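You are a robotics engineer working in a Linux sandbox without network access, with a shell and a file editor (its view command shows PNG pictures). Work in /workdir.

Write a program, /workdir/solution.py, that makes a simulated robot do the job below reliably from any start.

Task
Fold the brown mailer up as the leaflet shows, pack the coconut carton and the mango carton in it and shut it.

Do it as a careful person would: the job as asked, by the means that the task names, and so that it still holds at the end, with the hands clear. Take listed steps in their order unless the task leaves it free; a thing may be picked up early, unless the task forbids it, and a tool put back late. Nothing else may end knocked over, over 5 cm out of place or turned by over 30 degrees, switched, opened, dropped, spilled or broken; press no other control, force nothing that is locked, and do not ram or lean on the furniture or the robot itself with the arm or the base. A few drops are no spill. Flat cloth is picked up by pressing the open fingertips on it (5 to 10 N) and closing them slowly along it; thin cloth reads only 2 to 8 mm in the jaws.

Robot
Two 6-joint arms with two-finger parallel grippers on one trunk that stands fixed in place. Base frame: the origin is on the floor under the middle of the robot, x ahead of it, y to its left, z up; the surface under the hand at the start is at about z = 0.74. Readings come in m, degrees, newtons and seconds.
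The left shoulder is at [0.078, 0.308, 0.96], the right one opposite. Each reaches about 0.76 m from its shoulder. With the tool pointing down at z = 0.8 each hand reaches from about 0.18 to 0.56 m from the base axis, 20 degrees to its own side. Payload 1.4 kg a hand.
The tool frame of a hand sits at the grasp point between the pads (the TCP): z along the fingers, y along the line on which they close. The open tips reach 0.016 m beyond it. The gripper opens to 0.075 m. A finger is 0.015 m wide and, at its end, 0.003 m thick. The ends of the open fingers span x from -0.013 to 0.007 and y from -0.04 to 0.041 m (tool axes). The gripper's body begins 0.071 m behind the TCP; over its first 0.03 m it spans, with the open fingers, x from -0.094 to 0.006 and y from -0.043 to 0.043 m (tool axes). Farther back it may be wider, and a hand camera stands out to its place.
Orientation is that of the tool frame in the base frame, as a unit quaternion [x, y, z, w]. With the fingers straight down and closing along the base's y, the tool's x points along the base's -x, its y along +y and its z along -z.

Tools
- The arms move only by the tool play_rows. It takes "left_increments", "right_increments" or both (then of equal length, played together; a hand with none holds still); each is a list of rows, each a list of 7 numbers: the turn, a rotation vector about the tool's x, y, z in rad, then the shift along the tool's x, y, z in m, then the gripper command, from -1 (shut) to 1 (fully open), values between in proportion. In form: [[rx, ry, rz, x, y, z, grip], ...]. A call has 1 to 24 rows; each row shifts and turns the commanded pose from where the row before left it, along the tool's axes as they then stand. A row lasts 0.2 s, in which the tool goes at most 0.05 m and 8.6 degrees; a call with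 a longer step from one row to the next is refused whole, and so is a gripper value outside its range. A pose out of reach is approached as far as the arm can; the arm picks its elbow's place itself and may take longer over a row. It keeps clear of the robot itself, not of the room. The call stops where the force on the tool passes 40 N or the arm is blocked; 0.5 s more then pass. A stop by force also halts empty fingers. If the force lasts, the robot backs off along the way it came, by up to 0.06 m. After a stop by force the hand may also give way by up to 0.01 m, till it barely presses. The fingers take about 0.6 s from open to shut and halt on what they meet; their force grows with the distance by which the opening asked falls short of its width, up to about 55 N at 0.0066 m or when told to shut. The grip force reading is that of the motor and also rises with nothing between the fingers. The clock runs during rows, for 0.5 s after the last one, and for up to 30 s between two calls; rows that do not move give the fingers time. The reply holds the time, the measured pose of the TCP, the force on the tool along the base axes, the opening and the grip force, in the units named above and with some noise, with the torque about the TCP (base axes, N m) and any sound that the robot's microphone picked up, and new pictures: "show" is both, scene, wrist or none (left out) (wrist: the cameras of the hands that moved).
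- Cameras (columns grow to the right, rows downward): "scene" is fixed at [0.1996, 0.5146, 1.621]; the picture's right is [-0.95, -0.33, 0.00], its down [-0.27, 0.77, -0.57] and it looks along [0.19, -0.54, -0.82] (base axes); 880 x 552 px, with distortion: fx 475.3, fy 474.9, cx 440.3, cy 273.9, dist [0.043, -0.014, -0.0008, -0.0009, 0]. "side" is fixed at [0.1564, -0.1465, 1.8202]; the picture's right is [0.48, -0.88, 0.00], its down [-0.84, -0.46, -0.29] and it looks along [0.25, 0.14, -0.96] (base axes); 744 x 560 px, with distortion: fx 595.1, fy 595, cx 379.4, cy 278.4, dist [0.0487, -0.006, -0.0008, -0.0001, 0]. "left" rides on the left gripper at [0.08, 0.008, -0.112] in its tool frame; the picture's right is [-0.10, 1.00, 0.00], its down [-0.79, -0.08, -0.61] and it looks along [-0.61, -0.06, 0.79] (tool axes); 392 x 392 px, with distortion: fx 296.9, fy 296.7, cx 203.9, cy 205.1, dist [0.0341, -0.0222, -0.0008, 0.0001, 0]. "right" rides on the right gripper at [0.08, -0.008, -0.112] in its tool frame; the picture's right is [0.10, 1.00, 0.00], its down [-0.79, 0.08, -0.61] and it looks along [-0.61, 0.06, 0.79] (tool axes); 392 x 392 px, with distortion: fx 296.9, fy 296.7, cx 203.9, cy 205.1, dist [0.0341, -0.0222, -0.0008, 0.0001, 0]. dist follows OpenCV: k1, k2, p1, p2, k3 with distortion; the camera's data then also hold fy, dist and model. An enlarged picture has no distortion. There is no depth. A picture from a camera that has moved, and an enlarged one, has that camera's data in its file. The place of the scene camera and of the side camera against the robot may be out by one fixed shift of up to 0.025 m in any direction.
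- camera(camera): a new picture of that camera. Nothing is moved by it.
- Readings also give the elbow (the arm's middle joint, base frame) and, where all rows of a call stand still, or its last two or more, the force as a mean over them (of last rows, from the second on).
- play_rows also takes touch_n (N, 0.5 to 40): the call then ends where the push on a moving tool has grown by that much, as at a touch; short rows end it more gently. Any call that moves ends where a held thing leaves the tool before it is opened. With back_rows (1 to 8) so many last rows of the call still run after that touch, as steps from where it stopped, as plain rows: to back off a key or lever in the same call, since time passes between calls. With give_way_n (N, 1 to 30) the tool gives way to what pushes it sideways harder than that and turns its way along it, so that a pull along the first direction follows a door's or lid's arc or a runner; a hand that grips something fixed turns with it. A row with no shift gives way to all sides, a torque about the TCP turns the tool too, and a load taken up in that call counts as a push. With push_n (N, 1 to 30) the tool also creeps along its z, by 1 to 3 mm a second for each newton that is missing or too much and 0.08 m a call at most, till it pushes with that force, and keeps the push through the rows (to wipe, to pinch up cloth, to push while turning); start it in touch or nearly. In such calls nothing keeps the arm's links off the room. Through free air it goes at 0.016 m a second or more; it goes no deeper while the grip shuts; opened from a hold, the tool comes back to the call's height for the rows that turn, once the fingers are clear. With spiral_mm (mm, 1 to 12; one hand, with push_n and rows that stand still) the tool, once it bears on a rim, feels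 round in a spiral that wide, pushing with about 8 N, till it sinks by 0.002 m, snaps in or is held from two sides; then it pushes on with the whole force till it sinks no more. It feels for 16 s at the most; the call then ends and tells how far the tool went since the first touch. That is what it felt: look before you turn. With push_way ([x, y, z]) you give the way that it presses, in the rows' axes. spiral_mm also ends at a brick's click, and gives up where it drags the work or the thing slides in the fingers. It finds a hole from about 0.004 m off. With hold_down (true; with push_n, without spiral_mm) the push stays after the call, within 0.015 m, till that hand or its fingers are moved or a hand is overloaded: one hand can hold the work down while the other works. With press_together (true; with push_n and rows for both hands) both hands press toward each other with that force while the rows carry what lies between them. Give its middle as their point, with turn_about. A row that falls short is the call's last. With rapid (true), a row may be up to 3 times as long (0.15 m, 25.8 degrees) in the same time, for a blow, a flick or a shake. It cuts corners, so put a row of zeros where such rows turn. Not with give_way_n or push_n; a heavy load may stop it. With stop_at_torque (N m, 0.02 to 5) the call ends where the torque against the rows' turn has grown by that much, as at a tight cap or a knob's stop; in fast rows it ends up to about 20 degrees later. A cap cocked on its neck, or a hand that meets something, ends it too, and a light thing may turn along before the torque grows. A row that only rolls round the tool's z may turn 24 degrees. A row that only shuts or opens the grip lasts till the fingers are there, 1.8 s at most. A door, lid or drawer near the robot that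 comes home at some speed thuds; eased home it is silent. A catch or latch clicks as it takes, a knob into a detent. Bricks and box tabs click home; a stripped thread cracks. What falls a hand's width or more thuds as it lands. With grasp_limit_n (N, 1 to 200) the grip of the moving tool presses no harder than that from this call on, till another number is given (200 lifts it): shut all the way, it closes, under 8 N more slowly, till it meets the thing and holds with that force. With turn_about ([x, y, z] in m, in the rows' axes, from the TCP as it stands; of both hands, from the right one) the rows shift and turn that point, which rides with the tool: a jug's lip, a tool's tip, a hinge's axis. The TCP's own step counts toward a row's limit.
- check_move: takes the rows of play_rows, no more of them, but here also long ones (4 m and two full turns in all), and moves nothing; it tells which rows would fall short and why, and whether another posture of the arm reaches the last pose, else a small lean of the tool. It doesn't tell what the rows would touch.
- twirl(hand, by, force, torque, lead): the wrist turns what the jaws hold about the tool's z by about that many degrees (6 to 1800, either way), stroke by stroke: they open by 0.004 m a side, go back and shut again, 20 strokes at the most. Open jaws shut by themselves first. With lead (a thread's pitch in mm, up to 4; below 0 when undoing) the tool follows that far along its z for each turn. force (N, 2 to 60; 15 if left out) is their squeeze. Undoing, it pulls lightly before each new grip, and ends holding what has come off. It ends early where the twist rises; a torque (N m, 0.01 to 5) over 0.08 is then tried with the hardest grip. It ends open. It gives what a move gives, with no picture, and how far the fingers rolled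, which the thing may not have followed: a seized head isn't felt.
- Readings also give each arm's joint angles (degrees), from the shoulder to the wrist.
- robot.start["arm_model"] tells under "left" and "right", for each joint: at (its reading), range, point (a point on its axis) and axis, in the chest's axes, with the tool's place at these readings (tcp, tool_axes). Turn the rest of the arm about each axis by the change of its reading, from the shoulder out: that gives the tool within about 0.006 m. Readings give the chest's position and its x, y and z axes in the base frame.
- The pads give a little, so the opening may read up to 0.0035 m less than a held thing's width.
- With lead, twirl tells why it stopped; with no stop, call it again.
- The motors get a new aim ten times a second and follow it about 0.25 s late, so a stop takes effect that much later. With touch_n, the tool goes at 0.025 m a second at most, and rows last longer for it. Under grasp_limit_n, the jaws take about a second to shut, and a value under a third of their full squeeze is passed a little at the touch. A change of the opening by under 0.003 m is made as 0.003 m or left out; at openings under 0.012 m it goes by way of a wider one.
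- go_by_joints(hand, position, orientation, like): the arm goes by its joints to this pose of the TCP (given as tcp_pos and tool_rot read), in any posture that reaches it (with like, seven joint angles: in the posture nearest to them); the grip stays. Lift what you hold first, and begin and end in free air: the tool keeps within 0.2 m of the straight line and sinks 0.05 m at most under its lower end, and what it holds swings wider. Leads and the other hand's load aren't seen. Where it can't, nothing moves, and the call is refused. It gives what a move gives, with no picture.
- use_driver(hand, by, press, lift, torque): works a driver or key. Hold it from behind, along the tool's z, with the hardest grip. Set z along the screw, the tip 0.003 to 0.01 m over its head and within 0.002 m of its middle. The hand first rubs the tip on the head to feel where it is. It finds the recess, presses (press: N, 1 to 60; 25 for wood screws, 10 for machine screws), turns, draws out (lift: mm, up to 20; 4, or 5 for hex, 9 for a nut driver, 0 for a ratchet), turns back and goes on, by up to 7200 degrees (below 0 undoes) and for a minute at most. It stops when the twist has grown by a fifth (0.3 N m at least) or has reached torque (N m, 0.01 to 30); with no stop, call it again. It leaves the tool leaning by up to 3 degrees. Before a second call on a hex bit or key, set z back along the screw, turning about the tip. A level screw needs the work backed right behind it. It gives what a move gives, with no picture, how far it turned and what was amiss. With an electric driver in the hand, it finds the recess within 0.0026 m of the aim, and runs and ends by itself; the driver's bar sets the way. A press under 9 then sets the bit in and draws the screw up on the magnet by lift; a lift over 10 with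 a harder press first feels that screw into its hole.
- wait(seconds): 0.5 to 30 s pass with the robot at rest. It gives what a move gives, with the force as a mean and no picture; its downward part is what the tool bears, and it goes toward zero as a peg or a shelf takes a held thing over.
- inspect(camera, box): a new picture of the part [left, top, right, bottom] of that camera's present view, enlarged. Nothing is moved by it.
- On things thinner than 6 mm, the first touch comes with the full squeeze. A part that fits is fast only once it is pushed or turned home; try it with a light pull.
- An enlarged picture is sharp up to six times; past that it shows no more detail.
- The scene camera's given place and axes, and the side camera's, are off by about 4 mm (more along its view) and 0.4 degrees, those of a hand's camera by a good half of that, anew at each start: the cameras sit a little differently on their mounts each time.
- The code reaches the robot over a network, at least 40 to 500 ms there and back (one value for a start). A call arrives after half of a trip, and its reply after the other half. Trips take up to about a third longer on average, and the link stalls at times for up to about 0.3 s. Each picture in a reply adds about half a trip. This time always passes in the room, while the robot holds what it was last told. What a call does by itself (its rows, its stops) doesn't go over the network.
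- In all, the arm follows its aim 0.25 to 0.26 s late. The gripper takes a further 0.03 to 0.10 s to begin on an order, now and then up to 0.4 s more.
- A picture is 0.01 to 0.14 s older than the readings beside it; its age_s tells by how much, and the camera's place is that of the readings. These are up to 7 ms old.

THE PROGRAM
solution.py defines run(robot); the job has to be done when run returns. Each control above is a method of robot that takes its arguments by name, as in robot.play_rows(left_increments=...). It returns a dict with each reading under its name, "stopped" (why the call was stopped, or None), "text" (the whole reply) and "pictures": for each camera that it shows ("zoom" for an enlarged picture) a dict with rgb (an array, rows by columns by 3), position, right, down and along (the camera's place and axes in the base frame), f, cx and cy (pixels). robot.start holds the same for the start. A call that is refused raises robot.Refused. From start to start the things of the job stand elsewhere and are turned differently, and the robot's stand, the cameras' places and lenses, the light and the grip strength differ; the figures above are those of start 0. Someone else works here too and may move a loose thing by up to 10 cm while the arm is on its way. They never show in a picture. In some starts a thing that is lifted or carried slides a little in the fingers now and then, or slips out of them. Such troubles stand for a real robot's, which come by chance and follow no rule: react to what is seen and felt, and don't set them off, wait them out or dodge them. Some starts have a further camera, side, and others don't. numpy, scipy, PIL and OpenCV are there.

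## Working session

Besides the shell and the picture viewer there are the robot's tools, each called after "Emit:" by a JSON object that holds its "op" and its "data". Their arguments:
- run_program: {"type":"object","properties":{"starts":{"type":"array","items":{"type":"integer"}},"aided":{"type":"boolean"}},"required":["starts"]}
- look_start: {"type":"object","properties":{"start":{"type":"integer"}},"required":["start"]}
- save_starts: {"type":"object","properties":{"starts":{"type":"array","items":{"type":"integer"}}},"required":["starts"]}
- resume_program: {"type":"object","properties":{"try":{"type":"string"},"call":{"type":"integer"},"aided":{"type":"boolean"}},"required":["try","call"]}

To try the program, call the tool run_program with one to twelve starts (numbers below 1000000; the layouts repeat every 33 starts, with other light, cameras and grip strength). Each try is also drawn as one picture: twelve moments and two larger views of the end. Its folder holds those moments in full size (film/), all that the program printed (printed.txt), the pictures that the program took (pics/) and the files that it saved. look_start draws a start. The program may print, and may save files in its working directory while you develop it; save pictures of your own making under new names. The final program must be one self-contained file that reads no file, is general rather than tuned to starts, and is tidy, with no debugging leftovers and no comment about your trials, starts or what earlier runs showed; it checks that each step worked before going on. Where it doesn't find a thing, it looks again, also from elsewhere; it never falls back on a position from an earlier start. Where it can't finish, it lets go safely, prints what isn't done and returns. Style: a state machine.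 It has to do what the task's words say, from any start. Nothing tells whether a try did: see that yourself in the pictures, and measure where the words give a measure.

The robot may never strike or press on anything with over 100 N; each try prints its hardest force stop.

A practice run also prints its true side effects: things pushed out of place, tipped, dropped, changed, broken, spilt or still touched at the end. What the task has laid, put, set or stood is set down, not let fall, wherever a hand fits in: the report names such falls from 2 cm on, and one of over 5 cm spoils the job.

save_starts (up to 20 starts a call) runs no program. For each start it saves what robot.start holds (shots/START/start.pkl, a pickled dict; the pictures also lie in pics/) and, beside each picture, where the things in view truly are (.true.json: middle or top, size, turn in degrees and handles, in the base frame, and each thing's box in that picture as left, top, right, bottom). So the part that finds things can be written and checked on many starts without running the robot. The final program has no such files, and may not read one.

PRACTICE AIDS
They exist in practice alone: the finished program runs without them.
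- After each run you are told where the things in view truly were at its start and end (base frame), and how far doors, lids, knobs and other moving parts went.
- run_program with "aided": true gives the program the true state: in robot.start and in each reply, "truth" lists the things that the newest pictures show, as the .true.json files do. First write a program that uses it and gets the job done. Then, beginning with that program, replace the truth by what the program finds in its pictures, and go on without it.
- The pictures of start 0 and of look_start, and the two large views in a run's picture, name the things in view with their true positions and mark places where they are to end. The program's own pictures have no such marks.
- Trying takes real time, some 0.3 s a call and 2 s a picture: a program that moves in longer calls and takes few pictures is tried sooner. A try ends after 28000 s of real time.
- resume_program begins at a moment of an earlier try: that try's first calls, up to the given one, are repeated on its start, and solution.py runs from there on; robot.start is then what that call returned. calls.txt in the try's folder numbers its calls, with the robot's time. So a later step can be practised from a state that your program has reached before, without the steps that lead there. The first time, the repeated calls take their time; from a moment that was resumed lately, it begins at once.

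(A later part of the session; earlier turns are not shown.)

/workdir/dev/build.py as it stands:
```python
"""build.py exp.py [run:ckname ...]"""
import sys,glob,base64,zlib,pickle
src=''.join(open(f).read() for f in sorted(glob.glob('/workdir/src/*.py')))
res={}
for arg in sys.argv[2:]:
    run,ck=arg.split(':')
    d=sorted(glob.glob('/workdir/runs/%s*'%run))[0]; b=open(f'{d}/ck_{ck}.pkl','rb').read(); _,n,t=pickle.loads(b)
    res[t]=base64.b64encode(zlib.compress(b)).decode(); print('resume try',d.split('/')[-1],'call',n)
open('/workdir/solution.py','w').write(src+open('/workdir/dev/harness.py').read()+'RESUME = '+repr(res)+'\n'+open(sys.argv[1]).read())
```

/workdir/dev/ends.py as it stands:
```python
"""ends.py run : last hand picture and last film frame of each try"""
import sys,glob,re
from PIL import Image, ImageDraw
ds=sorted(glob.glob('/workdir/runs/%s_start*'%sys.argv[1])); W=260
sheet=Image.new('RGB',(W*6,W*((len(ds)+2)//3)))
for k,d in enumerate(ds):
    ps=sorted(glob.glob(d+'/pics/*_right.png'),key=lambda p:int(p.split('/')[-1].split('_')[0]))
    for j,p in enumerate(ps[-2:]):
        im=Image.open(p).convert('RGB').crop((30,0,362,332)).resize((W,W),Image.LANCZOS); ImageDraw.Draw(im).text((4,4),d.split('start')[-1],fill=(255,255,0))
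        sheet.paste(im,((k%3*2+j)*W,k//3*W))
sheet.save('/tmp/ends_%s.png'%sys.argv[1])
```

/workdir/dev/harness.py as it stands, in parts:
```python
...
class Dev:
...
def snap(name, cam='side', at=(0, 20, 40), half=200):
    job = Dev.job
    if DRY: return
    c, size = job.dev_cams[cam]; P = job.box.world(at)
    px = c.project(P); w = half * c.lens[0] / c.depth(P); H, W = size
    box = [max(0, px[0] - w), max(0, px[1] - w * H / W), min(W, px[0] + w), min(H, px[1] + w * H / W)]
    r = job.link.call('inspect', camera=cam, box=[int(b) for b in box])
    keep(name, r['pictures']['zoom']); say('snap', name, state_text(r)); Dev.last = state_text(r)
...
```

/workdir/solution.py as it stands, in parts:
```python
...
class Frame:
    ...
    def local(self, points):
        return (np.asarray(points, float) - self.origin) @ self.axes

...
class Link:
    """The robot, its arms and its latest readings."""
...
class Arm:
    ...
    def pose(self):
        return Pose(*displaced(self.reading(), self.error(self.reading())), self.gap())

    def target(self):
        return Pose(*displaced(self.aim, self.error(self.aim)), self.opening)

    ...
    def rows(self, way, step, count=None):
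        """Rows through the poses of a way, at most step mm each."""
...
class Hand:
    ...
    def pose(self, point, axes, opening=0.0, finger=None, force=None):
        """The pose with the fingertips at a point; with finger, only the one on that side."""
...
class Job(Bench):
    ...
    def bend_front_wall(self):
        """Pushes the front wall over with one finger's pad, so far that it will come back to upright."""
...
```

Emit:
{"op": "run_program", "data": {"starts": [200,201,203,204,206,207,209,210,212,213,215,216]}}

```text
start 200: the program ran to its end; ended at 1489 s after 690 calls; force stops 0; side effects: none; picture: runs/085_start200/film.png
truly, at the start (base frame, m): brown mailer middle [0.42, -0.023, 0.741], turned -24.0 degrees; coconut carton middle [0.627, 0.269, 0.75], turned 39.0 degrees; brown mailer inside top [0.422, -0.02, 0.743], turned -24.0 degrees; mango carton middle [0.465, -0.419, 0.75], turned 118.0 degrees; brown mailer front wall middle [0.384, -0.103, 0.741], turned to 0.0 degrees (shut 90.0, open 0.0); brown mailer left front ear middle [0.28, -0.056, 0.741], turned to -0.0 degrees (shut 90.0, open 0.0); brown mailer left outer wall middle [0.306, 0.028, 0.741], turned to -0.0 degrees (shut 90.0, open 0.0); brown mailer left wall top middle [0.274, 0.042, 0.741], turned to -0.0 degrees (shut 90.0, open 0.0); brown mailer right front ear middle [0.49, -0.149, 0.741], turned to -0.0 degrees (shut 90.0, open 0.0); brown mailer left inner wall middle [0.243, 0.056, 0.741], turned to -0.0 degrees (shut 90.0, open 0.0); brown mailer right outer wall middle [0.534, -0.074, 0.741], turned to -0.0 degrees (shut 90.0, open 0.0); brown mailer left back ear middle [0.35, 0.103, 0.741], turned to 0.0 degrees (shut 90.0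, open 0.0); brown mailer back wall middle [0.456, 0.057, 0.741], turned to -0.0 degrees (shut 90.0, open 0.0); brown mailer right wall top middle [0.566, -0.088, 0.741], turned to 0.0 degrees (shut 90.0, open 0.0); brown mailer left lid wing middle [0.395, 0.179, 0.741], turned to 0.0 degrees (shut 90.0, open 0.0); brown mailer right back ear middle [0.56, 0.009, 0.741], turned to 0.0 degrees (shut 90.0, open 0.0)
truly, at the end (base frame, m): brown mailer middle [0.407, -0.011, 0.741], turned -89.0 degrees; coconut carton middle [0.4, -0.009, 0.753], turned -92.0 degrees; brown mailer inside top [0.411, -0.011, 0.743], turned -89.0 degrees; mango carton middle [0.397, -0.01, 0.774], turned -87.0 degrees
truly, parts that move: brown mailer front wall turns from 90 (shut) to 0 (open) degrees: 0 at the start, 0 to 154.8 on the way, 89.3 at the end; brown mailer left front ear turns from 90 (shut) to 0 (open) degrees: -0 at the start, -58.1 to 156.3 on the way, 89.5 at the end; brown mailer left outer wall turns from 90 (shut) to 0 (open) degrees: -0 at the start, -0 to 90.5 on the way, 89.6 at the end; brown mailer left wall top turns from 90 (shut) to 0 (open) degrees: -0 at the start, -0.1 to 98.1 on the way, 90 at the end; brown mailer right front ear turns from 90 (shut) to 0 (open) degrees: -0 at the start, -58.1 to 155.4 on the way, 89.5 at the end; brown mailer left inner wall turns from 90 (shut) to 0 (open) degrees: -0 at the start, -0 to 106.4 on the way, 89.4 at the end; brown mailer right outer wall turns from 90 (shut) to 0 (open) degrees: -0 at the start, -0 to 90.4 on the way, 89.6 at the end; brown mailer left back ear turns from 90 (shut) to 0 (open) degrees: 0 at the start, 0 to 151 on the way, 89.5 at the end

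start 201: the program ran to its end; ended at 1516 s after 707 calls; force stops 0; side effects: none; picture: runs/085_start201/film.png
truly, at the start (base frame, m): brown mailer middle [0.466, -0.097, 0.741], turned -122.0 degrees; coconut carton middle [0.612, 0.204, 0.75], turned -109.0 degrees; brown mailer inside top [0.469, -0.099, 0.743], turned -122.0 degrees; mango carton middle [0.536, -0.446, 0.75], turned -73.0 degrees; brown mailer right front ear middle [0.331, -0.15, 0.741], turned to -0.0 degrees (shut 90.0, open 0.0); brown mailer right wall top middle [0.382, -0.233, 0.741], turned to 0.0 degrees (shut 90.0, open 0.0); brown mailer right outer wall middle [0.4, -0.204, 0.741], turned to -0.0 degrees (shut 90.0, open 0.0); brown mailer right inner wall middle [0.363, -0.262, 0.741], turned to 0.0 degrees (shut 90.0, open 0.0); brown mailer right back ear middle [0.479, -0.241, 0.741], turned to 0.0 degrees (shut 90.0, open 0.0); brown mailer front wall middle [0.391, -0.051, 0.741], turned to 0.0 degrees (shut 90.0, open 0.0); brown mailer back wall middle [0.541, -0.144, 0.741], turned to -0.0 degrees (shut 90.0, open 0.0); brown mailer right lid wing middle [0.559, -0.279, 0.741], turned to 0.0 degrees (shut 90.0, open 0.0); brown mailer left front ear middle [0.452, 0.046, 0.741], turned to -0.0 degrees (shut 90.0, open 0.0); brown mailer lid middle [0.614, -0.189, 0.741], turned to -0.0 degrees (shut 90.0, open 0.0); brown mailer left outer wall middle [0.531, 0.009, 0.741], turned to -0.0 degrees (shut 90.0, open 0.0); brown mailer left back ear middle [0.6, -0.045, 0.741], turned to 0.0 degrees (shut 90.0, open 0.0)
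truly, at the end (base frame, m): brown mailer middle [0.385, 0.012, 0.741], turned -86.0 degrees; coconut carton middle [0.378, 0.014, 0.753], turned -89.0 degrees; brown mailer inside top [0.389, 0.012, 0.743], turned -86.0 degrees; mango carton middle [0.381, 0.012, 0.774], turned 93.0 degrees
truly, parts that move: brown mailer right front ear turns from 90 (shut) to 0 (open) degrees: -0 at the start, -43.7 to 156.6 on the way, 89.5 at the end; brown mailer right wall top turns from 90 (shut) to 0 (open) degrees: 0 at the start, -0.1 to 99 on the way, 89.6 at the end; brown mailer right outer wall turns from 90 (shut) to 0 (open) degrees: -0 at the start, -0 to 90.4 on the way, 89.6 at the end; brown mailer right inner wall turns from 90 (shut) to 0 (open) degrees: 0 at the start, 0 to 109.4 on the way, 89.7 at the end; brown mailer right back ear turns from 90 (shut) to 0 (open) degrees: 0 at the start, 0 to 152.1 on the way, 89.5 at the end; brown mailer front wall turns from 90 (shut) to 0 (open) degrees: 0 at the start, 0 to 150.7 on the way, 89.3 at the end; brown mailer back wall turns from 90 (shut) to 0 (open) degrees: -0 at the start, -0 to 91.2 on the way, 91 at the end; brown mailer right lid wing turns from 90 (shut) to 0 (open) degrees: 0 at the start, 0 to 156.5 on the way, 92.5 at the end
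pack the mango carton: the mango carton isn't in the hand

start 203: the program ran to its end; ended at 1427 s after 703 calls; force stops 0; side effects: none; picture: runs/085_start203/film.png
truly, at the start (base frame, m): brown mailer middle [0.437, 0.008, 0.741], turned -115.0 degrees; coconut carton middle [0.349, 0.301, 0.75], turned -11.0 degrees; brown mailer inside top [0.44, 0.006, 0.743], turned -115.0 degrees; mango carton middle [0.415, -0.29, 0.75], turned -163.0 degrees; brown mailer right front ear middle [0.31, -0.061, 0.741], turned to -0.0 degrees (shut 90.0, open 0.0); brown mailer right wall top middle [0.37, -0.138, 0.741], turned to 0.0 degrees (shut 90.0, open 0.0); brown mailer right outer wall middle [0.385, -0.106, 0.741], turned to -0.0 degrees (shut 90.0, open 0.0); brown mailer right inner wall middle [0.356, -0.169, 0.741], turned to 0.0 degrees (shut 90.0, open 0.0); brown mailer front wall middle [0.357, 0.044, 0.741], turned to 0.0 degrees (shut 90.0, open 0.0); brown mailer right back ear middle [0.468, -0.133, 0.741], turned to 0.0 degrees (shut 90.0, open 0.0); brown mailer back wall middle [0.517, -0.029, 0.741], turned to -0.0 degrees (shut 90.0, open 0.0); brown mailer left front ear middle [0.405, 0.148, 0.741], turned to -0.0 degrees (shut 90.0, open 0.0); brown mailer right lid wing middle [0.552, -0.161, 0.741], turned to 0.0 degrees (shut 90.0, open 0.0); brown mailer left outer wall middle [0.488, 0.121, 0.741], turned to -0.0 degrees (shut 90.0, open 0.0); brown mailer lid middle [0.595, -0.065, 0.741], turned to -0.0 degrees (shut 90.0, open 0.0); brown mailer left wall top middle [0.503, 0.153, 0.741], turned to 0.0 degrees (shut 90.0, open 0.0)
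truly, at the end (base frame, m): brown mailer middle [0.385, 0.001, 0.741], turned -89.0 degrees; coconut carton middle [0.379, 0.002, 0.753], turned -94.0 degrees; brown mailer inside top [0.389, 0.002, 0.743], turned -89.0 degrees; mango carton middle [0.383, 0.003, 0.774], turned -88.0 degrees
truly, parts that move: brown mailer right front ear turns from 90 (shut) to 0 (open) degrees: -0 at the start, -49.9 to 153.7 on the way, 89.5 at the end; brown mailer right wall top turns from 90 (shut) to 0 (open) degrees: 0 at the start, -0.1 to 98.9 on the way, 89.8 at the end; brown mailer right outer wall turns from 90 (shut) to 0 (open) degrees: -0 at the start, -0 to 90.4 on the way, 89.6 at the end; brown mailer right inner wall turns from 90 (shut) to 0 (open) degrees: 0 at the start, 0 to 109.7 on the way, 89.5 at the end; brown mailer front wall turns from 90 (shut) to 0 (open) degrees: 0 at the start, 0 to 152.4 on the way, 89.3 at the end; brown mailer right back ear turns from 90 (shut) to 0 (open) degrees: 0 at the start, 0 to 151.3 on the way, 89.5 at the end; brown mailer back wall turns from 90 (shut) to 0 (open) degrees: -0 at the start, -0 to 91.2 on the way, 91 at the end; brown mailer left front ear turns from 90 (shut) to 0 (open) degrees: -0 at the start, -49.9 to 152.8 on the way, 89.5 at the end

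start 204: the program ran to its end; ended at 1720 s after 841 calls; force stops 0; side effects: none; picture: runs/085_start204/film.png
truly, at the start (base frame, m): brown mailer middle [0.478, 0.199, 0.741], turned 95.0 degrees; coconut carton middle [0.647, 0.502, 0.75], turned 132.0 degrees; brown mailer inside top [0.474, 0.198, 0.743], turned 95.0 degrees; mango carton middle [0.552, -0.139, 0.75], turned -28.0 degrees; brown mailer right inner wall middle [0.461, 0.392, 0.741], turned to 0.0 degrees (shut 90.0, open 0.0); brown mailer right lid wing middle [0.295, 0.289, 0.741], turned to 0.0 degrees (shut 90.0, open 0.0); brown mailer right back ear middle [0.382, 0.306, 0.741], turned to 0.0 degrees (shut 90.0, open 0.0); brown mailer right wall top middle [0.464, 0.358, 0.741], turned to 0.0 degrees (shut 90.0, open 0.0); brown mailer right outer wall middle [0.467, 0.323, 0.741], turned to -0.0 degrees (shut 90.0, open 0.0)
truly, at the end (base frame, m): brown mailer middle [0.388, -0.003, 0.741], turned -89.0 degrees; coconut carton middle [0.382, -0.001, 0.753], turned 89.0 degrees; brown mailer inside top [0.392, -0.003, 0.743], turned -89.0 degrees; mango carton middle [0.383, -0.005, 0.774], turned 93.0 degrees
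truly, parts that move: brown mailer right inner wall turns from 90 (shut) to 0 (open) degrees: 0 at the start, 0 to 106.3 on the way, 90.7 at the end; brown mailer right lid wing turns from 90 (shut) to 0 (open) degrees: 0 at the start, 0 to 156.9 on the way, 92.6 at the end; brown mailer right back ear turns from 90 (shut) to 0 (open) degrees: 0 at the start, 0 to 151.7 on the way, 89.5 at the end; brown mailer right wall top turns from 90 (shut) to 0 (open) degrees: 0 at the start, -0.1 to 90.3 on the way, 88.7 at the end; brown mailer right outer wall turns from 90 (shut) to 0 (open) degrees: -0 at the start, -0 to 90.4 on the way, 89.6 at the end; brown mailer back wall turns from 90 (shut) to 0 (open) degrees: -0 at the start, -0 to 91.2 on the way, 91 at the end; brown mailer lid turns from 90 (shut) to 0 (open) degrees: -0 at the start, -18.5 to 88.7 on the way, 88.7 at the end; brown mailer front wall turns from 90 (shut) to 0 (open) degrees: 0 at the start, 0 to 162.1 on the way, 89.3 at the end
turn in the right front ear: something is in the right hand's way
pack the coconut carton: the coconut carton isn't in the hand

start 206: the program ran to its end; ended at 1338 s after 673 calls; force stops 0; side effects: none; picture: runs/085_start206/film.png
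truly, at the start (base frame, m): brown mailer middle [0.417, -0.148, 0.741], turned -76.0 degrees; coconut carton middle [0.386, 0.182, 0.75], turned 148.0 degrees; brown mailer inside top [0.421, -0.147, 0.743], turned -76.0 degrees; mango carton middle [0.521, -0.411, 0.75], turned -142.0 degrees; brown mailer left front ear middle [0.305, -0.057, 0.741], turned to -0.0 degrees (shut 90.0, open 0.0); brown mailer left inner wall middle [0.371, 0.041, 0.741], turned to 0.0 degrees (shut 90.0, open 0.0); brown mailer left wall top middle [0.379, 0.007, 0.741], turned to 0.0 degrees (shut 90.0, open 0.0); brown mailer left outer wall middle [0.387, -0.026, 0.741], turned to -0.0 degrees (shut 90.0, open 0.0); brown mailer front wall middle [0.332, -0.169, 0.741], turned to 0.0 degrees (shut 90.0, open 0.0); brown mailer left back ear middle [0.474, -0.016, 0.741], turned to 0.0 degrees (shut 90.0, open 0.0); brown mailer back wall middle [0.503, -0.127, 0.741], turned to -0.0 degrees (shut 90.0, open 0.0); brown mailer left lid wing middle [0.562, -0.004, 0.741], turned to 0.0 degrees (shut 90.0, open 0.0); brown mailer right front ear middle [0.36, -0.28, 0.741], turned to -0.0 degrees (shut 90.0, open 0.0); brown mailer right outer wall middle [0.447, -0.269, 0.741], turned to -0.0 degrees (shut 90.0, open 0.0); brown mailer lid middle [0.586, -0.106, 0.741], turned to -0.0 degrees (shut 90.0, open 0.0); brown mailer right inner wall middle [0.463, -0.336, 0.741], turned to 0.0 degrees (shut 90.0, open 0.0)
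truly, at the end (base frame, m): brown mailer middle [0.386, 0.003, 0.741], turned -88.0 degrees; coconut carton middle [0.379, 0.007, 0.753], turned 90.0 degrees; brown mailer inside top [0.39, 0.004, 0.743], turned -88.0 degrees; mango carton middle [0.381, 0.007, 0.774], turned -86.0 degrees
truly, parts that move: brown mailer left front ear turns from 90 (shut) to 0 (open) degrees: -0 at the start, -42.2 to 155.7 on the way, 89.5 at the end; brown mailer left inner wall turns from 90 (shut) to 0 (open) degrees: 0 at the start, 0 to 109.4 on the way, 89.6 at the end; brown mailer left wall top turns from 90 (shut) to 0 (open) degrees: 0 at the start, -0.1 to 98 on the way, 89.7 at the end; brown mailer left outer wall turns from 90 (shut) to 0 (open) degrees: -0 at the start, -0 to 90.5 on the way, 89.6 at the end; brown mailer front wall turns from 90 (shut) to 0 (open) degrees: 0 at the start, 0 to 150.4 on the way, 89.3 at the end; brown mailer left back ear turns from 90 (shut) to 0 (open) degrees: 0 at the start, 0 to 151.4 on the way, 89.5 at the end; brown mailer back wall turns from 90 (shut) to 0 (open) degrees: -0 at the start, -0 to 91.2 on the way, 91 at the end; brown mailer left lid wing turns from 90 (shut) to 0 (open) degrees: 0 at the start, 0 to 155.7 on the way, 91.9 at the end

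start 207: the program ran to its end; ended at 1476 s after 736 calls; force stops 1, the hardest at 40 N; side effects: none; picture: runs/085_start207/film.png
truly, at the start (base frame, m): brown mailer middle [0.408, -0.022, 0.741], turned -123.0 degrees; coconut carton middle [0.403, 0.294, 0.75], turned 42.0 degrees; brown mailer inside top [0.412, -0.024, 0.743], turned -123.0 degrees; mango carton middle [0.476, -0.396, 0.75], turned 65.0 degrees; brown mailer right wall top middle [0.321, -0.156, 0.741], turned to 0.0 degrees (shut 90.0, open 0.0); brown mailer right inner wall middle [0.302, -0.185, 0.741], turned to 0.0 degrees (shut 90.0, open 0.0); brown mailer right outer wall middle [0.34, -0.127, 0.741], turned to -0.0 degrees (shut 90.0, open 0.0); brown mailer right back ear middle [0.418, -0.166, 0.741], turned to 0.0 degrees (shut 90.0, open 0.0); brown mailer right front ear middle [0.273, -0.071, 0.741], turned to -0.0 degrees (shut 90.0, open 0.0); brown mailer right lid wing middle [0.497, -0.206, 0.741], turned to 0.0 degrees (shut 90.0, open 0.0); brown mailer front wall middle [0.335, 0.026, 0.741], turned to 0.0 degrees (shut 90.0, open 0.0); brown mailer back wall middle [0.482, -0.071, 0.741], turned to -0.0 degrees (shut 90.0, open 0.0); brown mailer left front ear middle [0.399, 0.121, 0.741], turned to -0.0 degrees (shut 90.0, open 0.0); brown mailer lid middle [0.554, -0.118, 0.741], turned to -0.0 degrees (shut 90.0, open 0.0); brown mailer left outer wall middle [0.477, 0.082, 0.741], turned to -0.0 degrees (shut 90.0, open 0.0); brown mailer tuck flap middle [0.623, -0.163, 0.741], turned to -0.0 degrees (shut 90.0, open 0.0)
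truly, at the end (base frame, m): brown mailer middle [0.396, -0.005, 0.741], turned -88.0 degrees; coconut carton middle [0.389, -0.004, 0.753], turned -91.0 degrees; brown mailer inside top [0.4, -0.005, 0.743], turned -88.0 degrees; mango carton middle [0.39, -0.006, 0.774], turned 94.0 degrees
truly, parts that move: brown mailer right wall top turns from 90 (shut) to 0 (open) degrees: 0 at the start, -0.1 to 98.4 on the way, 85.3 at the end; brown mailer right inner wall turns from 90 (shut) to 0 (open) degrees: 0 at the start, 0 to 110.1 on the way, 94 at the end; brown mailer right outer wall turns from 90 (shut) to 0 (open) degrees: -0 at the start, -0 to 90.4 on the way, 89.6 at the end; brown mailer right back ear turns from 90 (shut) to 0 (open) degrees: 0 at the start, 0 to 151.6 on the way, 89.5 at the end; brown mailer right front ear turns from 90 (shut) to 0 (open) degrees: -0 at the start, -50.4 to 152.5 on the way, 89.5 at the end; brown mailer right lid wing turns from 90 (shut) to 0 (open) degrees: 0 at the start, 0 to 160.8 on the way, 94.9 at the end; brown mailer front wall turns from 90 (shut) to 0 (open) degrees: 0 at the start, 0 to 152.6 on the way, 89.3 at the end; brown mailer back wall turns from 90 (shut) to 0 (open) degrees: -0 at the start, -0 to 91.2 on the way, 91 at the end
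bend the front wall: stopped in row 8 (left hand): the force on the tool passed its limit at 40 N 
pack the coconut carton: the coconut carton isn't in the hand

start 209: the program ran to its end; ended at 1490 s after 741 calls; force stops 1, the hardest at 40 N; side effects: none; picture: runs/085_start209/film.png
truly, at the start (base frame, m): brown mailer middle [0.304, 0.026, 0.741], turned -53.0 degrees; coconut carton middle [0.354, 0.368, 0.75], turned -52.0 degrees; brown mailer inside top [0.307, 0.028, 0.743], turned -53.0 degrees; mango carton middle [0.318, -0.323, 0.75], turned -117.0 degrees; brown mailer right front ear middle [0.304, -0.118, 0.741], turned to -0.0 degrees (shut 90.0, open 0.0); brown mailer left lid wing middle [0.381, 0.215, 0.741], turned to 0.0 degrees (shut 90.0, open 0.0); brown mailer left back ear middle [0.304, 0.17, 0.741], turned to 0.0 degrees (shut 90.0, open 0.0); brown mailer right outer wall middle [0.379, -0.074, 0.741], turned to -0.0 degrees (shut 90.0, open 0.0); brown mailer right wall top middle [0.4, -0.102, 0.741], turned to 0.0 degrees (shut 90.0, open 0.0); brown mailer right inner wall middle [0.421, -0.129, 0.741], turned to 0.0 degrees (shut 90.0, open 0.0); brown mailer front wall middle [0.234, -0.027, 0.741], turned to 0.0 degrees (shut 90.0, open 0.0); brown mailer lid middle [0.444, 0.131, 0.741], turned to -0.0 degrees (shut 90.0, open 0.0); brown mailer left outer wall middle [0.229, 0.126, 0.741], turned to -0.0 degrees (shut 90.0, open 0.0); brown mailer left wall top middle [0.208, 0.154, 0.741], turned to 0.0 degrees (shut 90.0, open 0.0); brown mailer back wall middle [0.375, 0.079, 0.741], turned to -0.0 degrees (shut 90.0, open 0.0); brown mailer left inner wall middle [0.187, 0.181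, 0.741], turned to 0.0 degrees (shut 90.0, open 0.0)
truly, at the end (base frame, m): brown mailer middle [0.383, 0.001, 0.741], turned -86.0 degrees; coconut carton middle [0.377, 0.005, 0.753], turned -88.0 degrees; mango carton middle [0.376, 0.001, 0.774], turned -84.0 degrees
truly, parts that move: brown mailer right front ear turns from 90 (shut) to 0 (open) degrees: -0 at the start, -52 to 152.4 on the way, 89.5 at the end; brown mailer left lid wing turns from 90 (shut) to 0 (open) degrees: 0 at the start, 0 to 157.8 on the way, 92 at the end; brown mailer left back ear turns from 90 (shut) to 0 (open) degrees: 0 at the start, 0 to 149.9 on the way, 89.5 at the end; brown mailer right outer wall turns from 90 (shut) to 0 (open) degrees: -0 at the start, -0.4 to 90.4 on the way, 89.6 at the end; brown mailer right wall top turns from 90 (shut) to 0 (open) degrees: 0 at the start, -0.1 to 98.4 on the way, 89.6 at the end; brown mailer right inner wall turns from 90 (shut) to 0 (open) degrees: 0 at the start, 0 to 109.7 on the way, 89.7 at the end; brown mailer front wall turns from 90 (shut) to 0 (open) degrees: 0 at the start, 0 to 153 on the way, 89.3 at the end; brown mailer lid turns from 90 (shut) to 0 (open) degrees: -0 at the start, -19.8 to 90.5 on the way, 90.4 at the end
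bend the front wall: stopped in row 8 (left hand): the force on the tool passed its limit at 40 N

start 210: the program ran to its end; ended at 1306 s after 644 calls; force stops 0; side effects: none; picture: runs/085_start210/film.png
truly, at the start (base frame, m): brown mailer middle [0.41, 0.107, 0.741], turned -118.0 degrees; coconut carton middle [0.473, 0.44, 0.75], turned -79.0 degrees; brown mailer inside top [0.414, 0.105, 0.743], turned -118.0 degrees; mango carton middle [0.486, -0.258, 0.75], turned -156.0 degrees; brown mailer left front ear middle [0.388, 0.249, 0.741], turned to -0.0 degrees (shut 90.0, open 0.0); brown mailer front wall middle [0.333, 0.148, 0.741], turned to 0.0 degrees (shut 90.0, open 0.0); brown mailer left outer wall middle [0.469, 0.217, 0.741], turned to -0.0 degrees (shut 90.0, open 0.0); brown mailer left wall top middle [0.485, 0.248, 0.741], turned to 0.0 degrees (shut 90.0, open 0.0); brown mailer right front ear middle [0.28, 0.046, 0.741], turned to -0.0 degrees (shut 90.0, open 0.0); brown mailer left inner wall middle [0.501, 0.278, 0.741], turned to 0.0 degrees (shut 90.0, open 0.0); brown mailer left back ear middle [0.541, 0.167, 0.741], turned to 0.0 degrees (shut 90.0, open 0.0); brown mailer back wall middle [0.488, 0.065, 0.741], turned to -0.0 degrees (shut 90.0, open 0.0); brown mailer right outer wall middle [0.351, -0.004, 0.741], turned to -0.0 degrees (shut 90.0, open 0.0); brown mailer right wall top middle [0.335, -0.035, 0.741], turned to 0.0 degrees (shut 90.0, open 0.0); brown mailer right back ear middle [0.433, -0.036, 0.741], turned to 0.0 degrees (shut 90.0, open 0.0); brown mailer right inner wall middle [0.319, -0.065, 0.741], turned to 0.0 degrees (shut 90.0, open 0.0)
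truly, at the end (base frame, m): brown mailer middle [0.4, 0.012, 0.741], turned -89.0 degrees; coconut carton middle [0.392, 0.013, 0.753], turned 87.0 degrees; brown mailer inside top [0.404, 0.012, 0.743], turned -89.0 degrees; mango carton middle [0.393, 0.015, 0.774], turned -87.0 degrees
truly, parts that move: brown mailer left front ear turns from 90 (shut) to 0 (open) degrees: -0 at the start, -35.6 to 154.2 on the way, 89.5 at the end; brown mailer front wall turns from 90 (shut) to 0 (open) degrees: 0 at the start, 0 to 148.8 on the way, 89.3 at the end; brown mailer left outer wall turns from 90 (shut) to 0 (open) degrees: -0 at the start, -0 to 90.4 on the way, 89.6 at the end; brown mailer left wall top turns from 90 (shut) to 0 (open) degrees: 0 at the start, -0.1 to 98.9 on the way, 90.9 at the end; brown mailer right front ear turns from 90 (shut) to 0 (open) degrees: -0 at the start, -36 to 149.7 on the way, 89.5 at the end; brown mailer left inner wall turns from 90 (shut) to 0 (open) degrees: 0 at the start, 0 to 109.5 on the way, 88.5 at the end; brown mailer left back ear turns from 90 (shut) to 0 (open) degrees: 0 at the start, 0 to 150 on the way, 89.5 at the end; brown mailer back wall turns from 90 (shut) to 0 (open) degrees: -0 at the start, -0 to 91.2 on the way, 91 at the end

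start 212: the program ran to its end; ended at 1424 s after 721 calls; force stops 1, the hardest at 40 N; side effects: none; picture: runs/085_start212/film.png
truly, at the start (base frame, m): brown mailer middle [0.429, 0.065, 0.741], turned -57.0 degrees; coconut carton middle [0.427, 0.411, 0.75], turned 165.0 degrees; brown mailer inside top [0.433, 0.067, 0.743], turned -57.0 degrees; mango carton middle [0.641, -0.186, 0.75], turned 29.0 degrees; brown mailer left front ear middle [0.294, 0.113, 0.741], turned to -0.0 degrees (shut 90.0, open 0.0); brown mailer left wall top middle [0.342, 0.198, 0.741], turned to 0.0 degrees (shut 90.0, open 0.0); brown mailer left outer wall middle [0.361, 0.169, 0.741], turned to -0.0 degrees (shut 90.0, open 0.0); brown mailer left inner wall middle [0.323, 0.227, 0.741], turned to 0.0 degrees (shut 90.0, open 0.0); brown mailer left back ear middle [0.439, 0.208, 0.741], turned to 0.0 degrees (shut 90.0, open 0.0); brown mailer front wall middle [0.356, 0.017, 0.741], turned to 0.0 degrees (shut 90.0, open 0.0); brown mailer back wall middle [0.503, 0.113, 0.741], turned to -0.0 degrees (shut 90.0, open 0.0); brown mailer left lid wing middle [0.518, 0.249, 0.741], turned to 0.0 degrees (shut 90.0, open 0.0); brown mailer right front ear middle [0.42, -0.079, 0.741], turned to -0.0 degrees (shut 90.0, open 0.0); brown mailer lid middle [0.575, 0.161, 0.741], turned to -0.0 degrees (shut 90.0, open 0.0); brown mailer right outer wall middle [0.498, -0.04, 0.741], turned to -0.0 degrees (shut 90.0, open 0.0); brown mailer right back ear middle [0.565, 0.016, 0.741], turned to 0.0 degrees (shut 90.0, open 0.0)
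truly, at the end (base frame, m): brown mailer middle [0.398, 0.005, 0.741], turned -88.0 degrees; coconut carton middle [0.393, 0.007, 0.753], turned 90.0 degrees; brown mailer inside top [0.402, 0.005, 0.743], turned -88.0 degrees; mango carton middle [0.392, 0.005, 0.774], turned 94.0 degrees
truly, parts that move: brown mailer left front ear turns from 90 (shut) to 0 (open) degrees: -0 at the start, -28.7 to 154.7 on the way, 89.5 at the end; brown mailer left wall top turns from 90 (shut) to 0 (open) degrees: 0 at the start, -0.1 to 99.1 on the way, 90.1 at the end; brown mailer left outer wall turns from 90 (shut) to 0 (open) degrees: -0 at the start, -0 to 90.4 on the way, 89.6 at the end; brown mailer left inner wall turns from 90 (shut) to 0 (open) degrees: 0 at the start, 0 to 109.6 on the way, 89.2 at the end; brown mailer left back ear turns from 90 (shut) to 0 (open) degrees: 0 at the start, 0 to 149.4 on the way, 89.5 at the end; brown mailer front wall turns from 90 (shut) to 0 (open) degrees: 0 at the start, 0 to 147.3 on the way, 89.3 at the end; brown mailer back wall turns from 90 (shut) to 0 (open) degrees: -0 at the start, -0 to 91.2 on the way, 91 at the end; brown mailer left lid wing turns from 90 (shut) to 0 (open) degrees: 0 at the start, 0 to 157.8 on the way, 93.2 at the end
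bend the front wall: stopped in row 8 (left hand): the force on the tool passed its limit at 40 N

start 213: the program ran to its end; ended at 1434 s after 759 calls; force stops 0; side effects: none; picture: runs/085_start213/film.png
truly, at the start (base frame, m): brown mailer middle [0.457, -0.008, 0.741], turned -36.0 degrees; coconut carton middle [0.318, 0.358, 0.75], turned 64.0 degrees; brown mailer inside top [0.46, -0.005, 0.743], turned -36.0 degrees; mango carton middle [0.378, -0.278, 0.75], turned 22.0 degrees; brown mailer front wall middle [0.406, -0.079, 0.741], turned to 0.0 degrees (shut 90.0, open 0.0); brown mailer left front ear middle [0.313, -0.011, 0.741], turned to -0.0 degrees (shut 90.0, open 0.0); brown mailer left inner wall middle [0.3, 0.106, 0.741], turned to 0.0 degrees (shut 90.0, open 0.0); brown mailer left wall top middle [0.328, 0.086, 0.741], turned to 0.0 degrees (shut 90.0, open 0.0); brown mailer left outer wall middle [0.356, 0.065, 0.741], turned to -0.0 degrees (shut 90.0, open 0.0); brown mailer left back ear middle [0.415, 0.13, 0.741], turned to 0.0 degrees (shut 90.0, open 0.0); brown mailer right front ear middle [0.5, -0.145, 0.741], turned to -0.0 degrees (shut 90.0, open 0.0); brown mailer left lid wing middle [0.474, 0.195, 0.741], turned to 0.0 degrees (shut 90.0, open 0.0); brown mailer right outer wall middle [0.559, -0.081, 0.741], turned to -0.0 degrees (shut 90.0, open 0.0); brown mailer back wall middle [0.509, 0.064, 0.741], turned to -0.0 degrees (shut 90.0, open 0.0); brown mailer right wall top middle [0.587, -0.101, 0.741], turned to 0.0 degrees (shut 90.0, open 0.0); brown mailer lid middle [0.559, 0.134, 0.741], turned to -0.0 degrees (shut 90.0, open 0.0)
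truly, at the end (base frame, m): brown mailer middle [0.391, 0.016, 0.741], turned -88.0 degrees; coconut carton middle [0.383, 0.02, 0.753], turned -91.0 degrees; brown mailer inside top [0.395, 0.016, 0.743], turned -88.0 degrees; mango carton middle [0.385, 0.019, 0.774], turned 94.0 degrees
truly, parts that move: brown mailer front wall turns from 90 (shut) to 0 (open) degrees: 0 at the start, -0.1 to 152.6 on the way, 89.3 at the end; brown mailer left front ear turns from 90 (shut) to 0 (open) degrees: -0 at the start, -50.7 to 150.3 on the way, 89.5 at the end; brown mailer left inner wall turns from 90 (shut) to 0 (open) degrees: 0 at the start, 0 to 110.3 on the way, 90.5 at the end; brown mailer left wall top turns from 90 (shut) to 0 (open) degrees: 0 at the start, -0.1 to 97.8 on the way, 88.8 at the end; brown mailer left outer wall turns from 90 (shut) to 0 (open) degrees: -0 at the start, -0 to 90.5 on the way, 89.6 at the end; brown mailer left back ear turns from 90 (shut) to 0 (open) degrees: 0 at the start, 0 to 147.2 on the way, 89.5 at the end; brown mailer right front ear turns from 90 (shut) to 0 (open) degrees: -0 at the start, -50.7 to 152.4 on the way, 89.5 at the end; brown mailer left lid wing turns from 90 (shut) to 0 (open) degrees: 0 at the start, 0 to 160.4 on the way, 94.4 at the end

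start 215: the program ran to its end; ended at 1652 s after 706 calls; force stops 0; side effects: none; picture: runs/085_start215/film.png
truly, at the start (base frame, m): brown mailer middle [0.5, 0.099, 0.741], turned -138.0 degrees; coconut carton middle [0.509, 0.397, 0.75], turned -109.0 degrees; brown mailer inside top [0.503, 0.096, 0.743], turned -138.0 degrees; mango carton middle [0.509, -0.285, 0.75], turned 100.0 degrees; brown mailer right front ear middle [0.357, 0.086, 0.741], turned to -0.0 degrees (shut 90.0, open 0.0); brown mailer front wall middle [0.442, 0.164, 0.741], turned to 0.0 degrees (shut 90.0, open 0.0); brown mailer right outer wall middle [0.408, 0.015, 0.741], turned to -0.0 degrees (shut 90.0, open 0.0); brown mailer right wall top middle [0.382, -0.008, 0.741], turned to 0.0 degrees (shut 90.0, open 0.0); brown mailer right inner wall middle [0.356, -0.031, 0.741], turned to 0.0 degrees (shut 90.0, open 0.0); brown mailer left front ear middle [0.528, 0.24, 0.741], turned to -0.0 degrees (shut 90.0, open 0.0); brown mailer right back ear middle [0.473, -0.042, 0.741], turned to 0.0 degrees (shut 90.0, open 0.0); brown mailer back wall middle [0.559, 0.033, 0.741], turned to -0.0 degrees (shut 90.0, open 0.0); brown mailer left outer wall middle [0.593, 0.183, 0.741], turned to -0.0 degrees (shut 90.0, open 0.0); brown mailer left wall top middle [0.619, 0.206, 0.741], turned to 0.0 degrees (shut 90.0, open 0.0); brown mailer left back ear middle [0.644, 0.111, 0.741], turned to 0.0 degrees (shut 90.0, open 0.0); brown mailer left inner wall middle [0.645, 0.229, 0.741], turned to 0.0 degrees (shut 90.0, open 0.0)
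truly, at the end (base frame, m): brown mailer middle [0.388, 0.005, 0.741], turned -89.0 degrees; coconut carton middle [0.381, 0.004, 0.753], turned 88.0 degrees; brown mailer inside top [0.392, 0.005, 0.743], turned -89.0 degrees; mango carton middle [0.383, 0.004, 0.774], turned -89.0 degrees
truly, parts that move: brown mailer right front ear turns from 90 (shut) to 0 (open) degrees: -0 at the start, -43.4 to 153.7 on the way, 89.5 at the end; brown mailer front wall turns from 90 (shut) to 0 (open) degrees: 0 at the start, 0 to 150.6 on the way, 89.3 at the end; brown mailer right outer wall turns from 90 (shut) to 0 (open) degrees: -0 at the start, -0 to 90.4 on the way, 89.6 at the end; brown mailer right wall top turns from 90 (shut) to 0 (open) degrees: 0 at the start, -0.1 to 98.7 on the way, 86.6 at the end; brown mailer right inner wall turns from 90 (shut) to 0 (open) degrees: 0 at the start, 0 to 109.9 on the way, 92.8 at the end; brown mailer left front ear turns from 90 (shut) to 0 (open) degrees: -0 at the start, -43.2 to 153.1 on the way, 89.5 at the end; brown mailer right back ear turns from 90 (shut) to 0 (open) degrees: 0 at the start, 0 to 151 on the way, 89.5 at the end; brown mailer back wall turns from 90 (shut) to 0 (open) degrees: -0 at the start, -0 to 91.2 on the way, 91 at the end

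start 216: the program ran to its end; ended at 1332 s after 688 calls; force stops 0; side effects: none; picture: runs/085_start216/film.png
truly, at the start (base frame, m): brown mailer middle [0.315, -0.005, 0.741], turned -61.0 degrees; coconut carton middle [0.444, 0.351, 0.75], turned -17.0 degrees; brown mailer inside top [0.318, -0.003, 0.743], turned -61.0 degrees; mango carton middle [0.33, -0.445, 0.75], turned -62.0 degrees; brown mailer left back ear middle [0.336, 0.137, 0.741], turned to 0.0 degrees (shut 90.0, open 0.0); brown mailer left outer wall middle [0.255, 0.104, 0.741], turned to -0.0 degrees (shut 90.0, open 0.0); brown mailer left wall top middle [0.238, 0.135, 0.741], turned to 0.0 degrees (shut 90.0, open 0.0); brown mailer back wall middle [0.392, 0.037, 0.741], turned to -0.0 degrees (shut 90.0, open 0.0); brown mailer left inner wall middle [0.222, 0.165, 0.741], turned to 0.0 degrees (shut 90.0, open 0.0); brown mailer left lid wing middle [0.418, 0.171, 0.741], turned to 0.0 degrees (shut 90.0, open 0.0); brown mailer left front ear middle [0.184, 0.054, 0.741], turned to -0.0 degrees (shut 90.0, open 0.0); brown mailer right front ear middle [0.294, -0.148, 0.741], turned to -0.0 degrees (shut 90.0, open 0.0); brown mailer lid middle [0.468, 0.078, 0.741], turned to -0.0 degrees (shut 90.0, open 0.0); brown mailer front wall middle [0.238, -0.047, 0.741], turned to 0.0 degrees (shut 90.0, open 0.0); brown mailer right outer wall middle [0.374, -0.115, 0.741], turned to -0.0 degrees (shut 90.0, open 0.0); brown mailer right wall top middle [0.391, -0.146, 0.741], turned to 0.0 degrees (shut 90.0, open 0.0)
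truly, at the end (base frame, m): brown mailer middle [0.366, 0.007, 0.741], turned -88.0 degrees; coconut carton middle [0.359, 0.012, 0.753], turned -90.0 degrees; mango carton middle [0.363, 0.011, 0.774], turned 93.0 degrees
truly, parts that move: brown mailer left back ear turns from 90 (shut) to 0 (open) degrees: 0 at the start, 0 to 155.4 on the way, 89.5 at the end; brown mailer left outer wall turns from 90 (shut) to 0 (open) degrees: -0 at the start, -0 to 90.5 on the way, 89.6 at the end; brown mailer left wall top turns from 90 (shut) to 0 (open) degrees: 0 at the start, -0.1 to 98 on the way, 88.1 at the end; brown mailer back wall turns from 90 (shut) to 0 (open) degrees: -0 at the start, -0 to 91.2 on the way, 91 at the end; brown mailer left inner wall turns from 90 (shut) to 0 (open) degrees: 0 at the start, 0 to 109.9 on the way, 91.2 at the end; brown mailer left lid wing turns from 90 (shut) to 0 (open) degrees: 0 at the start, 0 to 155.8 on the way, 91.9 at the end; brown mailer left front ear turns from 90 (shut) to 0 (open) degrees: -0 at the start, -56.8 to 155.2 on the way, 89.5 at the end; brown mailer right front ear turns from 90 (shut) to 0 (open) degrees: -0 at the start, -56.8 to 152.7 on the way, 89.5 at the end
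```

```bash
cd /workdir && python dev/ends.py 085 && grep -c "" runs/085_start*/printed.txt | tr '\n' ' '; grep -l "Not done" runs/085_start*/printed.txt; for s in 207 209 212; do grep -n -i "force\|stop" runs/085_start$s/calls.txt | head -3 | cut -c1-260; done; sed -n 1,3p runs/085_start207/calls.txt | cut -c1-200
```

```text
runs/085_start200/printed.txt:0 runs/085_start201/printed.txt:1 runs/085_start203/printed.txt:0 runs/085_start204/printed.txt:2 runs/085_start206/printed.txt:0 runs/085_start207/printed.txt:2 runs/085_start209/printed.txt:1 runs/085_start210/printed.txt:0 runs/085_start212/printed.txt:1 runs/085_start213/printed.txt:0 runs/085_start215/printed.txt:0 runs/085_start216/printed.txt:0 1 4.5 s play_rows
2 9.7 s play_rows
3 9.8 s camera
```

View /tmp/ends_085.png

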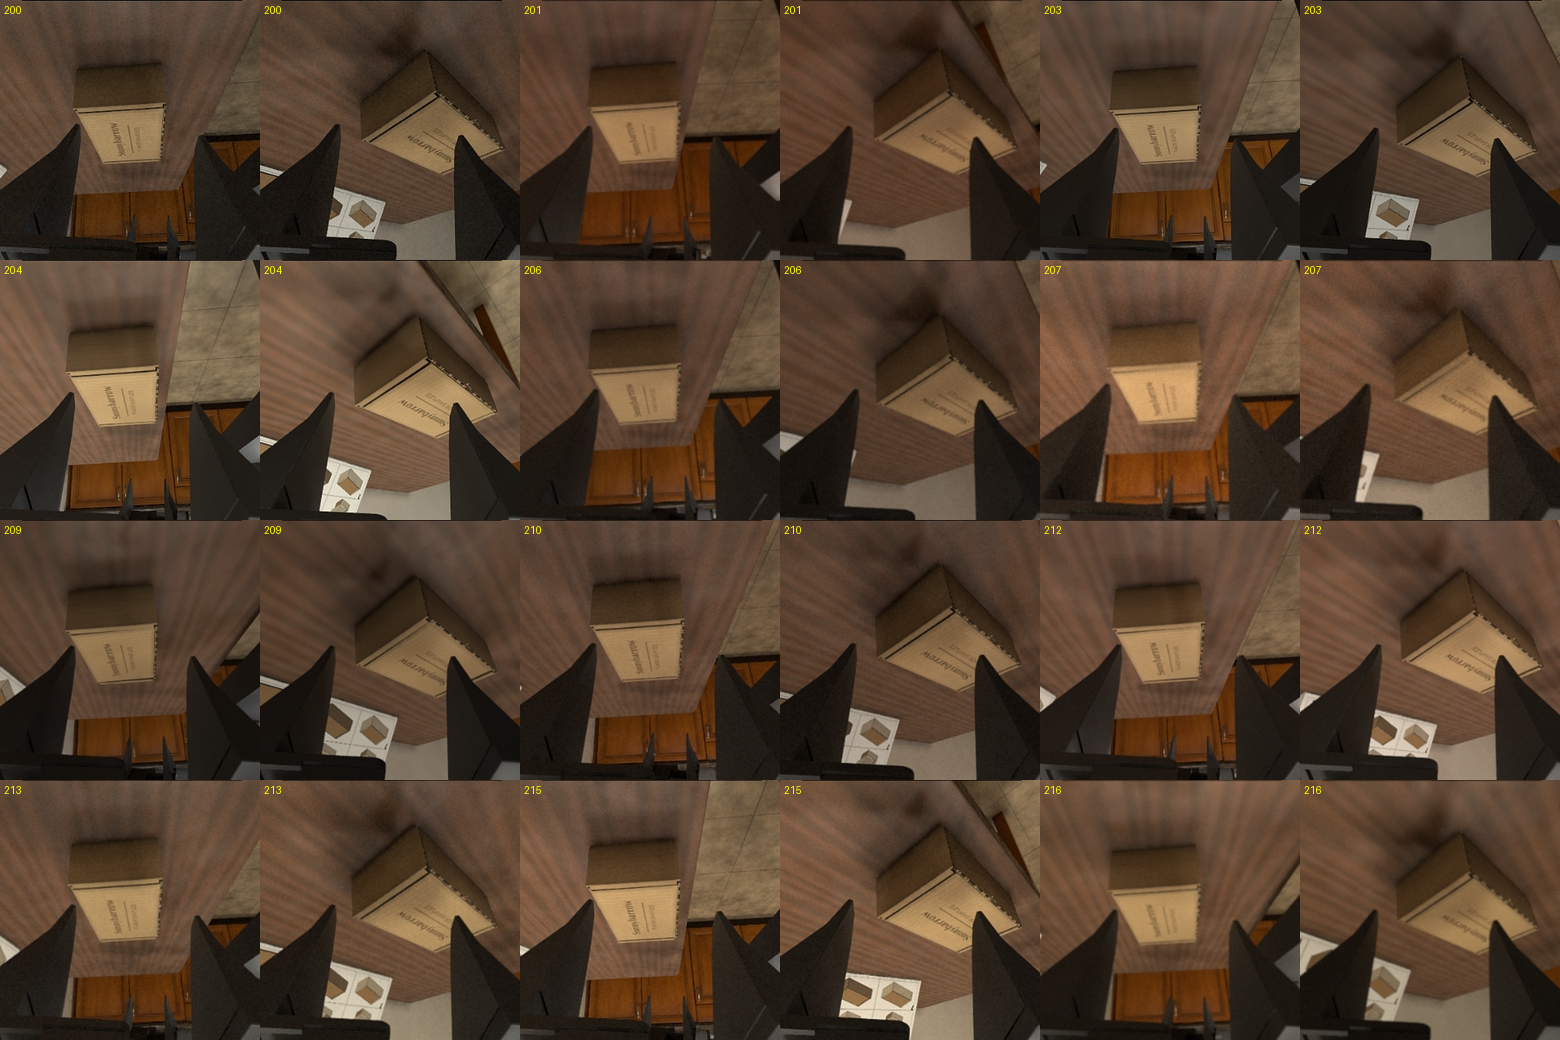

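```bash
cd /workdir && cp solution.py /tmp/solution_084.py && cat > /tmp/e_front.py <<'E'
def experiment(job):
    Dev.quiet = False; Dev.all = True; Dev.only = 'front|fe|out'
    play = Link.play; n = [0]
    def slow(self, rows, **o):
        right = self.arms[1]
        if list(rows) == [right] and -32 < job.box.local(right.target().tip)[1] and job.box.local(right.pose().tip)[1] > -45 and n[0] < 16:
            for r in rows[right]:
                n[0] += 1; play(self, {right: [r]}, **o)
                if n[0] in (6, 9): snap('s%d' % n[0], 'scene', (0, 0, 60), 150)
            return None
        return play(self, rows, **o)
    Link.play = slow
    job.attempt = 0
    job.bend_front_wall()
E
python dev/build.py /tmp/e_front.py 082_start23:5
```

```text
resume try 082_start23 call 182
```

Emit:
{"op": "resume_program", "data": {"try": "082_start23", "call": 182, "aided": true}}

```text
start 23: the program ran to its end; ended at 462 s after 25 calls; force stops 0; side effects: mailer is still touched; picture: runs/086_start23/film.png
truly, at the start (base frame, m): brown mailer middle [0.399, -0.023, 0.741], turned -154.0 degrees; coconut carton middle [0.286, 0.298, 0.75], turned -48.0 degrees; brown mailer inside top [0.401, -0.027, 0.743], turned -154.0 degrees; mango carton middle [0.293, -0.361, 0.75], turned -118.0 degrees; brown mailer right back ear middle [0.334, -0.152, 0.741], turned to 0.0 degrees (shut 90.0, open 0.0); brown mailer right lid wing middle [0.381, -0.227, 0.741], turned to 0.0 degrees (shut 90.0, open 0.0); brown mailer back wall middle [0.438, -0.103, 0.741], turned to -0.0 degrees (shut 90.0, open 0.0); brown mailer lid middle [0.476, -0.18, 0.741], turned to -0.0 degrees (shut 90.0, open 0.0); brown mailer right outer wall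 middle [0.287, -0.078, 0.741], turned to -0.0 degrees (shut 90.0, open 0.0); brown mailer right wall top middle [0.256, -0.093, 0.741], turned to -0.0 degrees (shut 90.0, open 0.0); brown mailer right inner wall middle [0.225, -0.108, 0.741], turned to 0.0 degrees (shut 90.0, open 0.0); brown mailer tuck flap middle [0.512, -0.255, 0.741], turned to -0.0 degrees (shut 90.0, open 0.0); brown mailer right front ear middle [0.258, 0.004, 0.741], turned to -0.0 degrees (shut 90.0, open 0.0); brown mailer front wall middle [0.361, 0.055, 0.741], turned to 0.0 degrees (shut 90.0, open 0.0); brown mailer left lid wing middle [0.571, -0.135, 0.741], turned to 0.0 degrees (shut 90.0, open 0.0); brown mailer left back ear middle [0.541, -0.051, 0.741], turned to 0.0 degrees (shut 90.0, open 0.0)
truly, at the end (base frame, m): brown mailer middle [0.39, 0.005, 0.741], turned -90.0 degrees; coconut carton middle [0.456, 0.382, 0.75], turned 1.0 degrees; brown mailer inside top [0.394, 0.005, 0.743], turned -90.0 degrees; mango carton middle [0.293, -0.361, 0.75], turned -118.0 degrees; brown mailer back wall middle [0.478, 0.006, 0.742], turned to 0.0 degrees (shut 90.0, open 0.0); brown mailer front wall middle [0.335, 0.005, 0.773], turned to 91.9 degrees (shut 90.0, open 0.0); brown mailer left outer wall middle [0.389, 0.13, 0.742], turned to 0.0 degrees (shut 90.0, open 0.0); brown mailer right front ear middle [0.323, -0.107, 0.772], turned to -30.3 degrees (shut 90.0, open 0.0); brown mailer left back ear middle [0.476, 0.121, 0.742], turned to 0.4 degrees (shut 90.0, open 0.0); brown mailer left front ear middle [0.321, 0.116, 0.772], turned to -30.4 degrees (shut 90.0, open 0.0); brown mailer left wall top middle [0.389, 0.165, 0.742], turned to -0.0 degrees (shut 90.0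, open 0.0); brown mailer right outer wall middle [0.391, -0.12, 0.741], turned to -0.0 degrees (shut 90.0, open 0.0); brown mailer lid middle [0.565, 0.006, 0.742], turned to -0.0 degrees (shut 90.0, open 0.0); brown mailer right back ear middle [0.478, -0.109, 0.742], turned to 0.0 degrees (shut 90.0, open 0.0); brown mailer left lid wing middle [0.564, 0.112, 0.742], turned to 0.4 degrees (shut 90.0, open 0.0); brown mailer left inner wall middle [0.389, 0.199, 0.742], turned to 0.0 degrees (shut 90.0, open 0.0)
truly, parts that move: brown mailer right back ear turns from 90 (shut) to 0 (open) degrees: 0 at the start, 0 to 0 on the way, 0 at the end; brown mailer right lid wing turns from 90 (shut) to 0 (open) degrees: 0 at the start, 0 to 0 on the way, 0 at the end; brown mailer back wall turns from 90 (shut) to 0 (open) degrees: -0 at the start, -0 to -0 on the way, 0 at the end; brown mailer lid turns from 90 (shut) to 0 (open) degrees: -0 at the start, -0 to -0 on the way, -0 at the end; brown mailer right outer wall turns from 90 (shut) to 0 (open) degrees: -0 at the start, -1.6 to 0.1 on the way, -0 at the end; brown mailer right wall top turns from 90 (shut) to 0 (open) degrees: -0 at the start, -0.1 to 1.3 on the way, 1.3 at the end; brown mailer right inner wall turns from 90 (shut) to 0 (open) degrees: 0 at the start, 0 to 0.1 on the way, 0.1 at the end; brown mailer tuck flap turns from 90 (shut) to 0 (open) degrees: -0 at the start, -0 to -0 on the way, 0 at the end
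```

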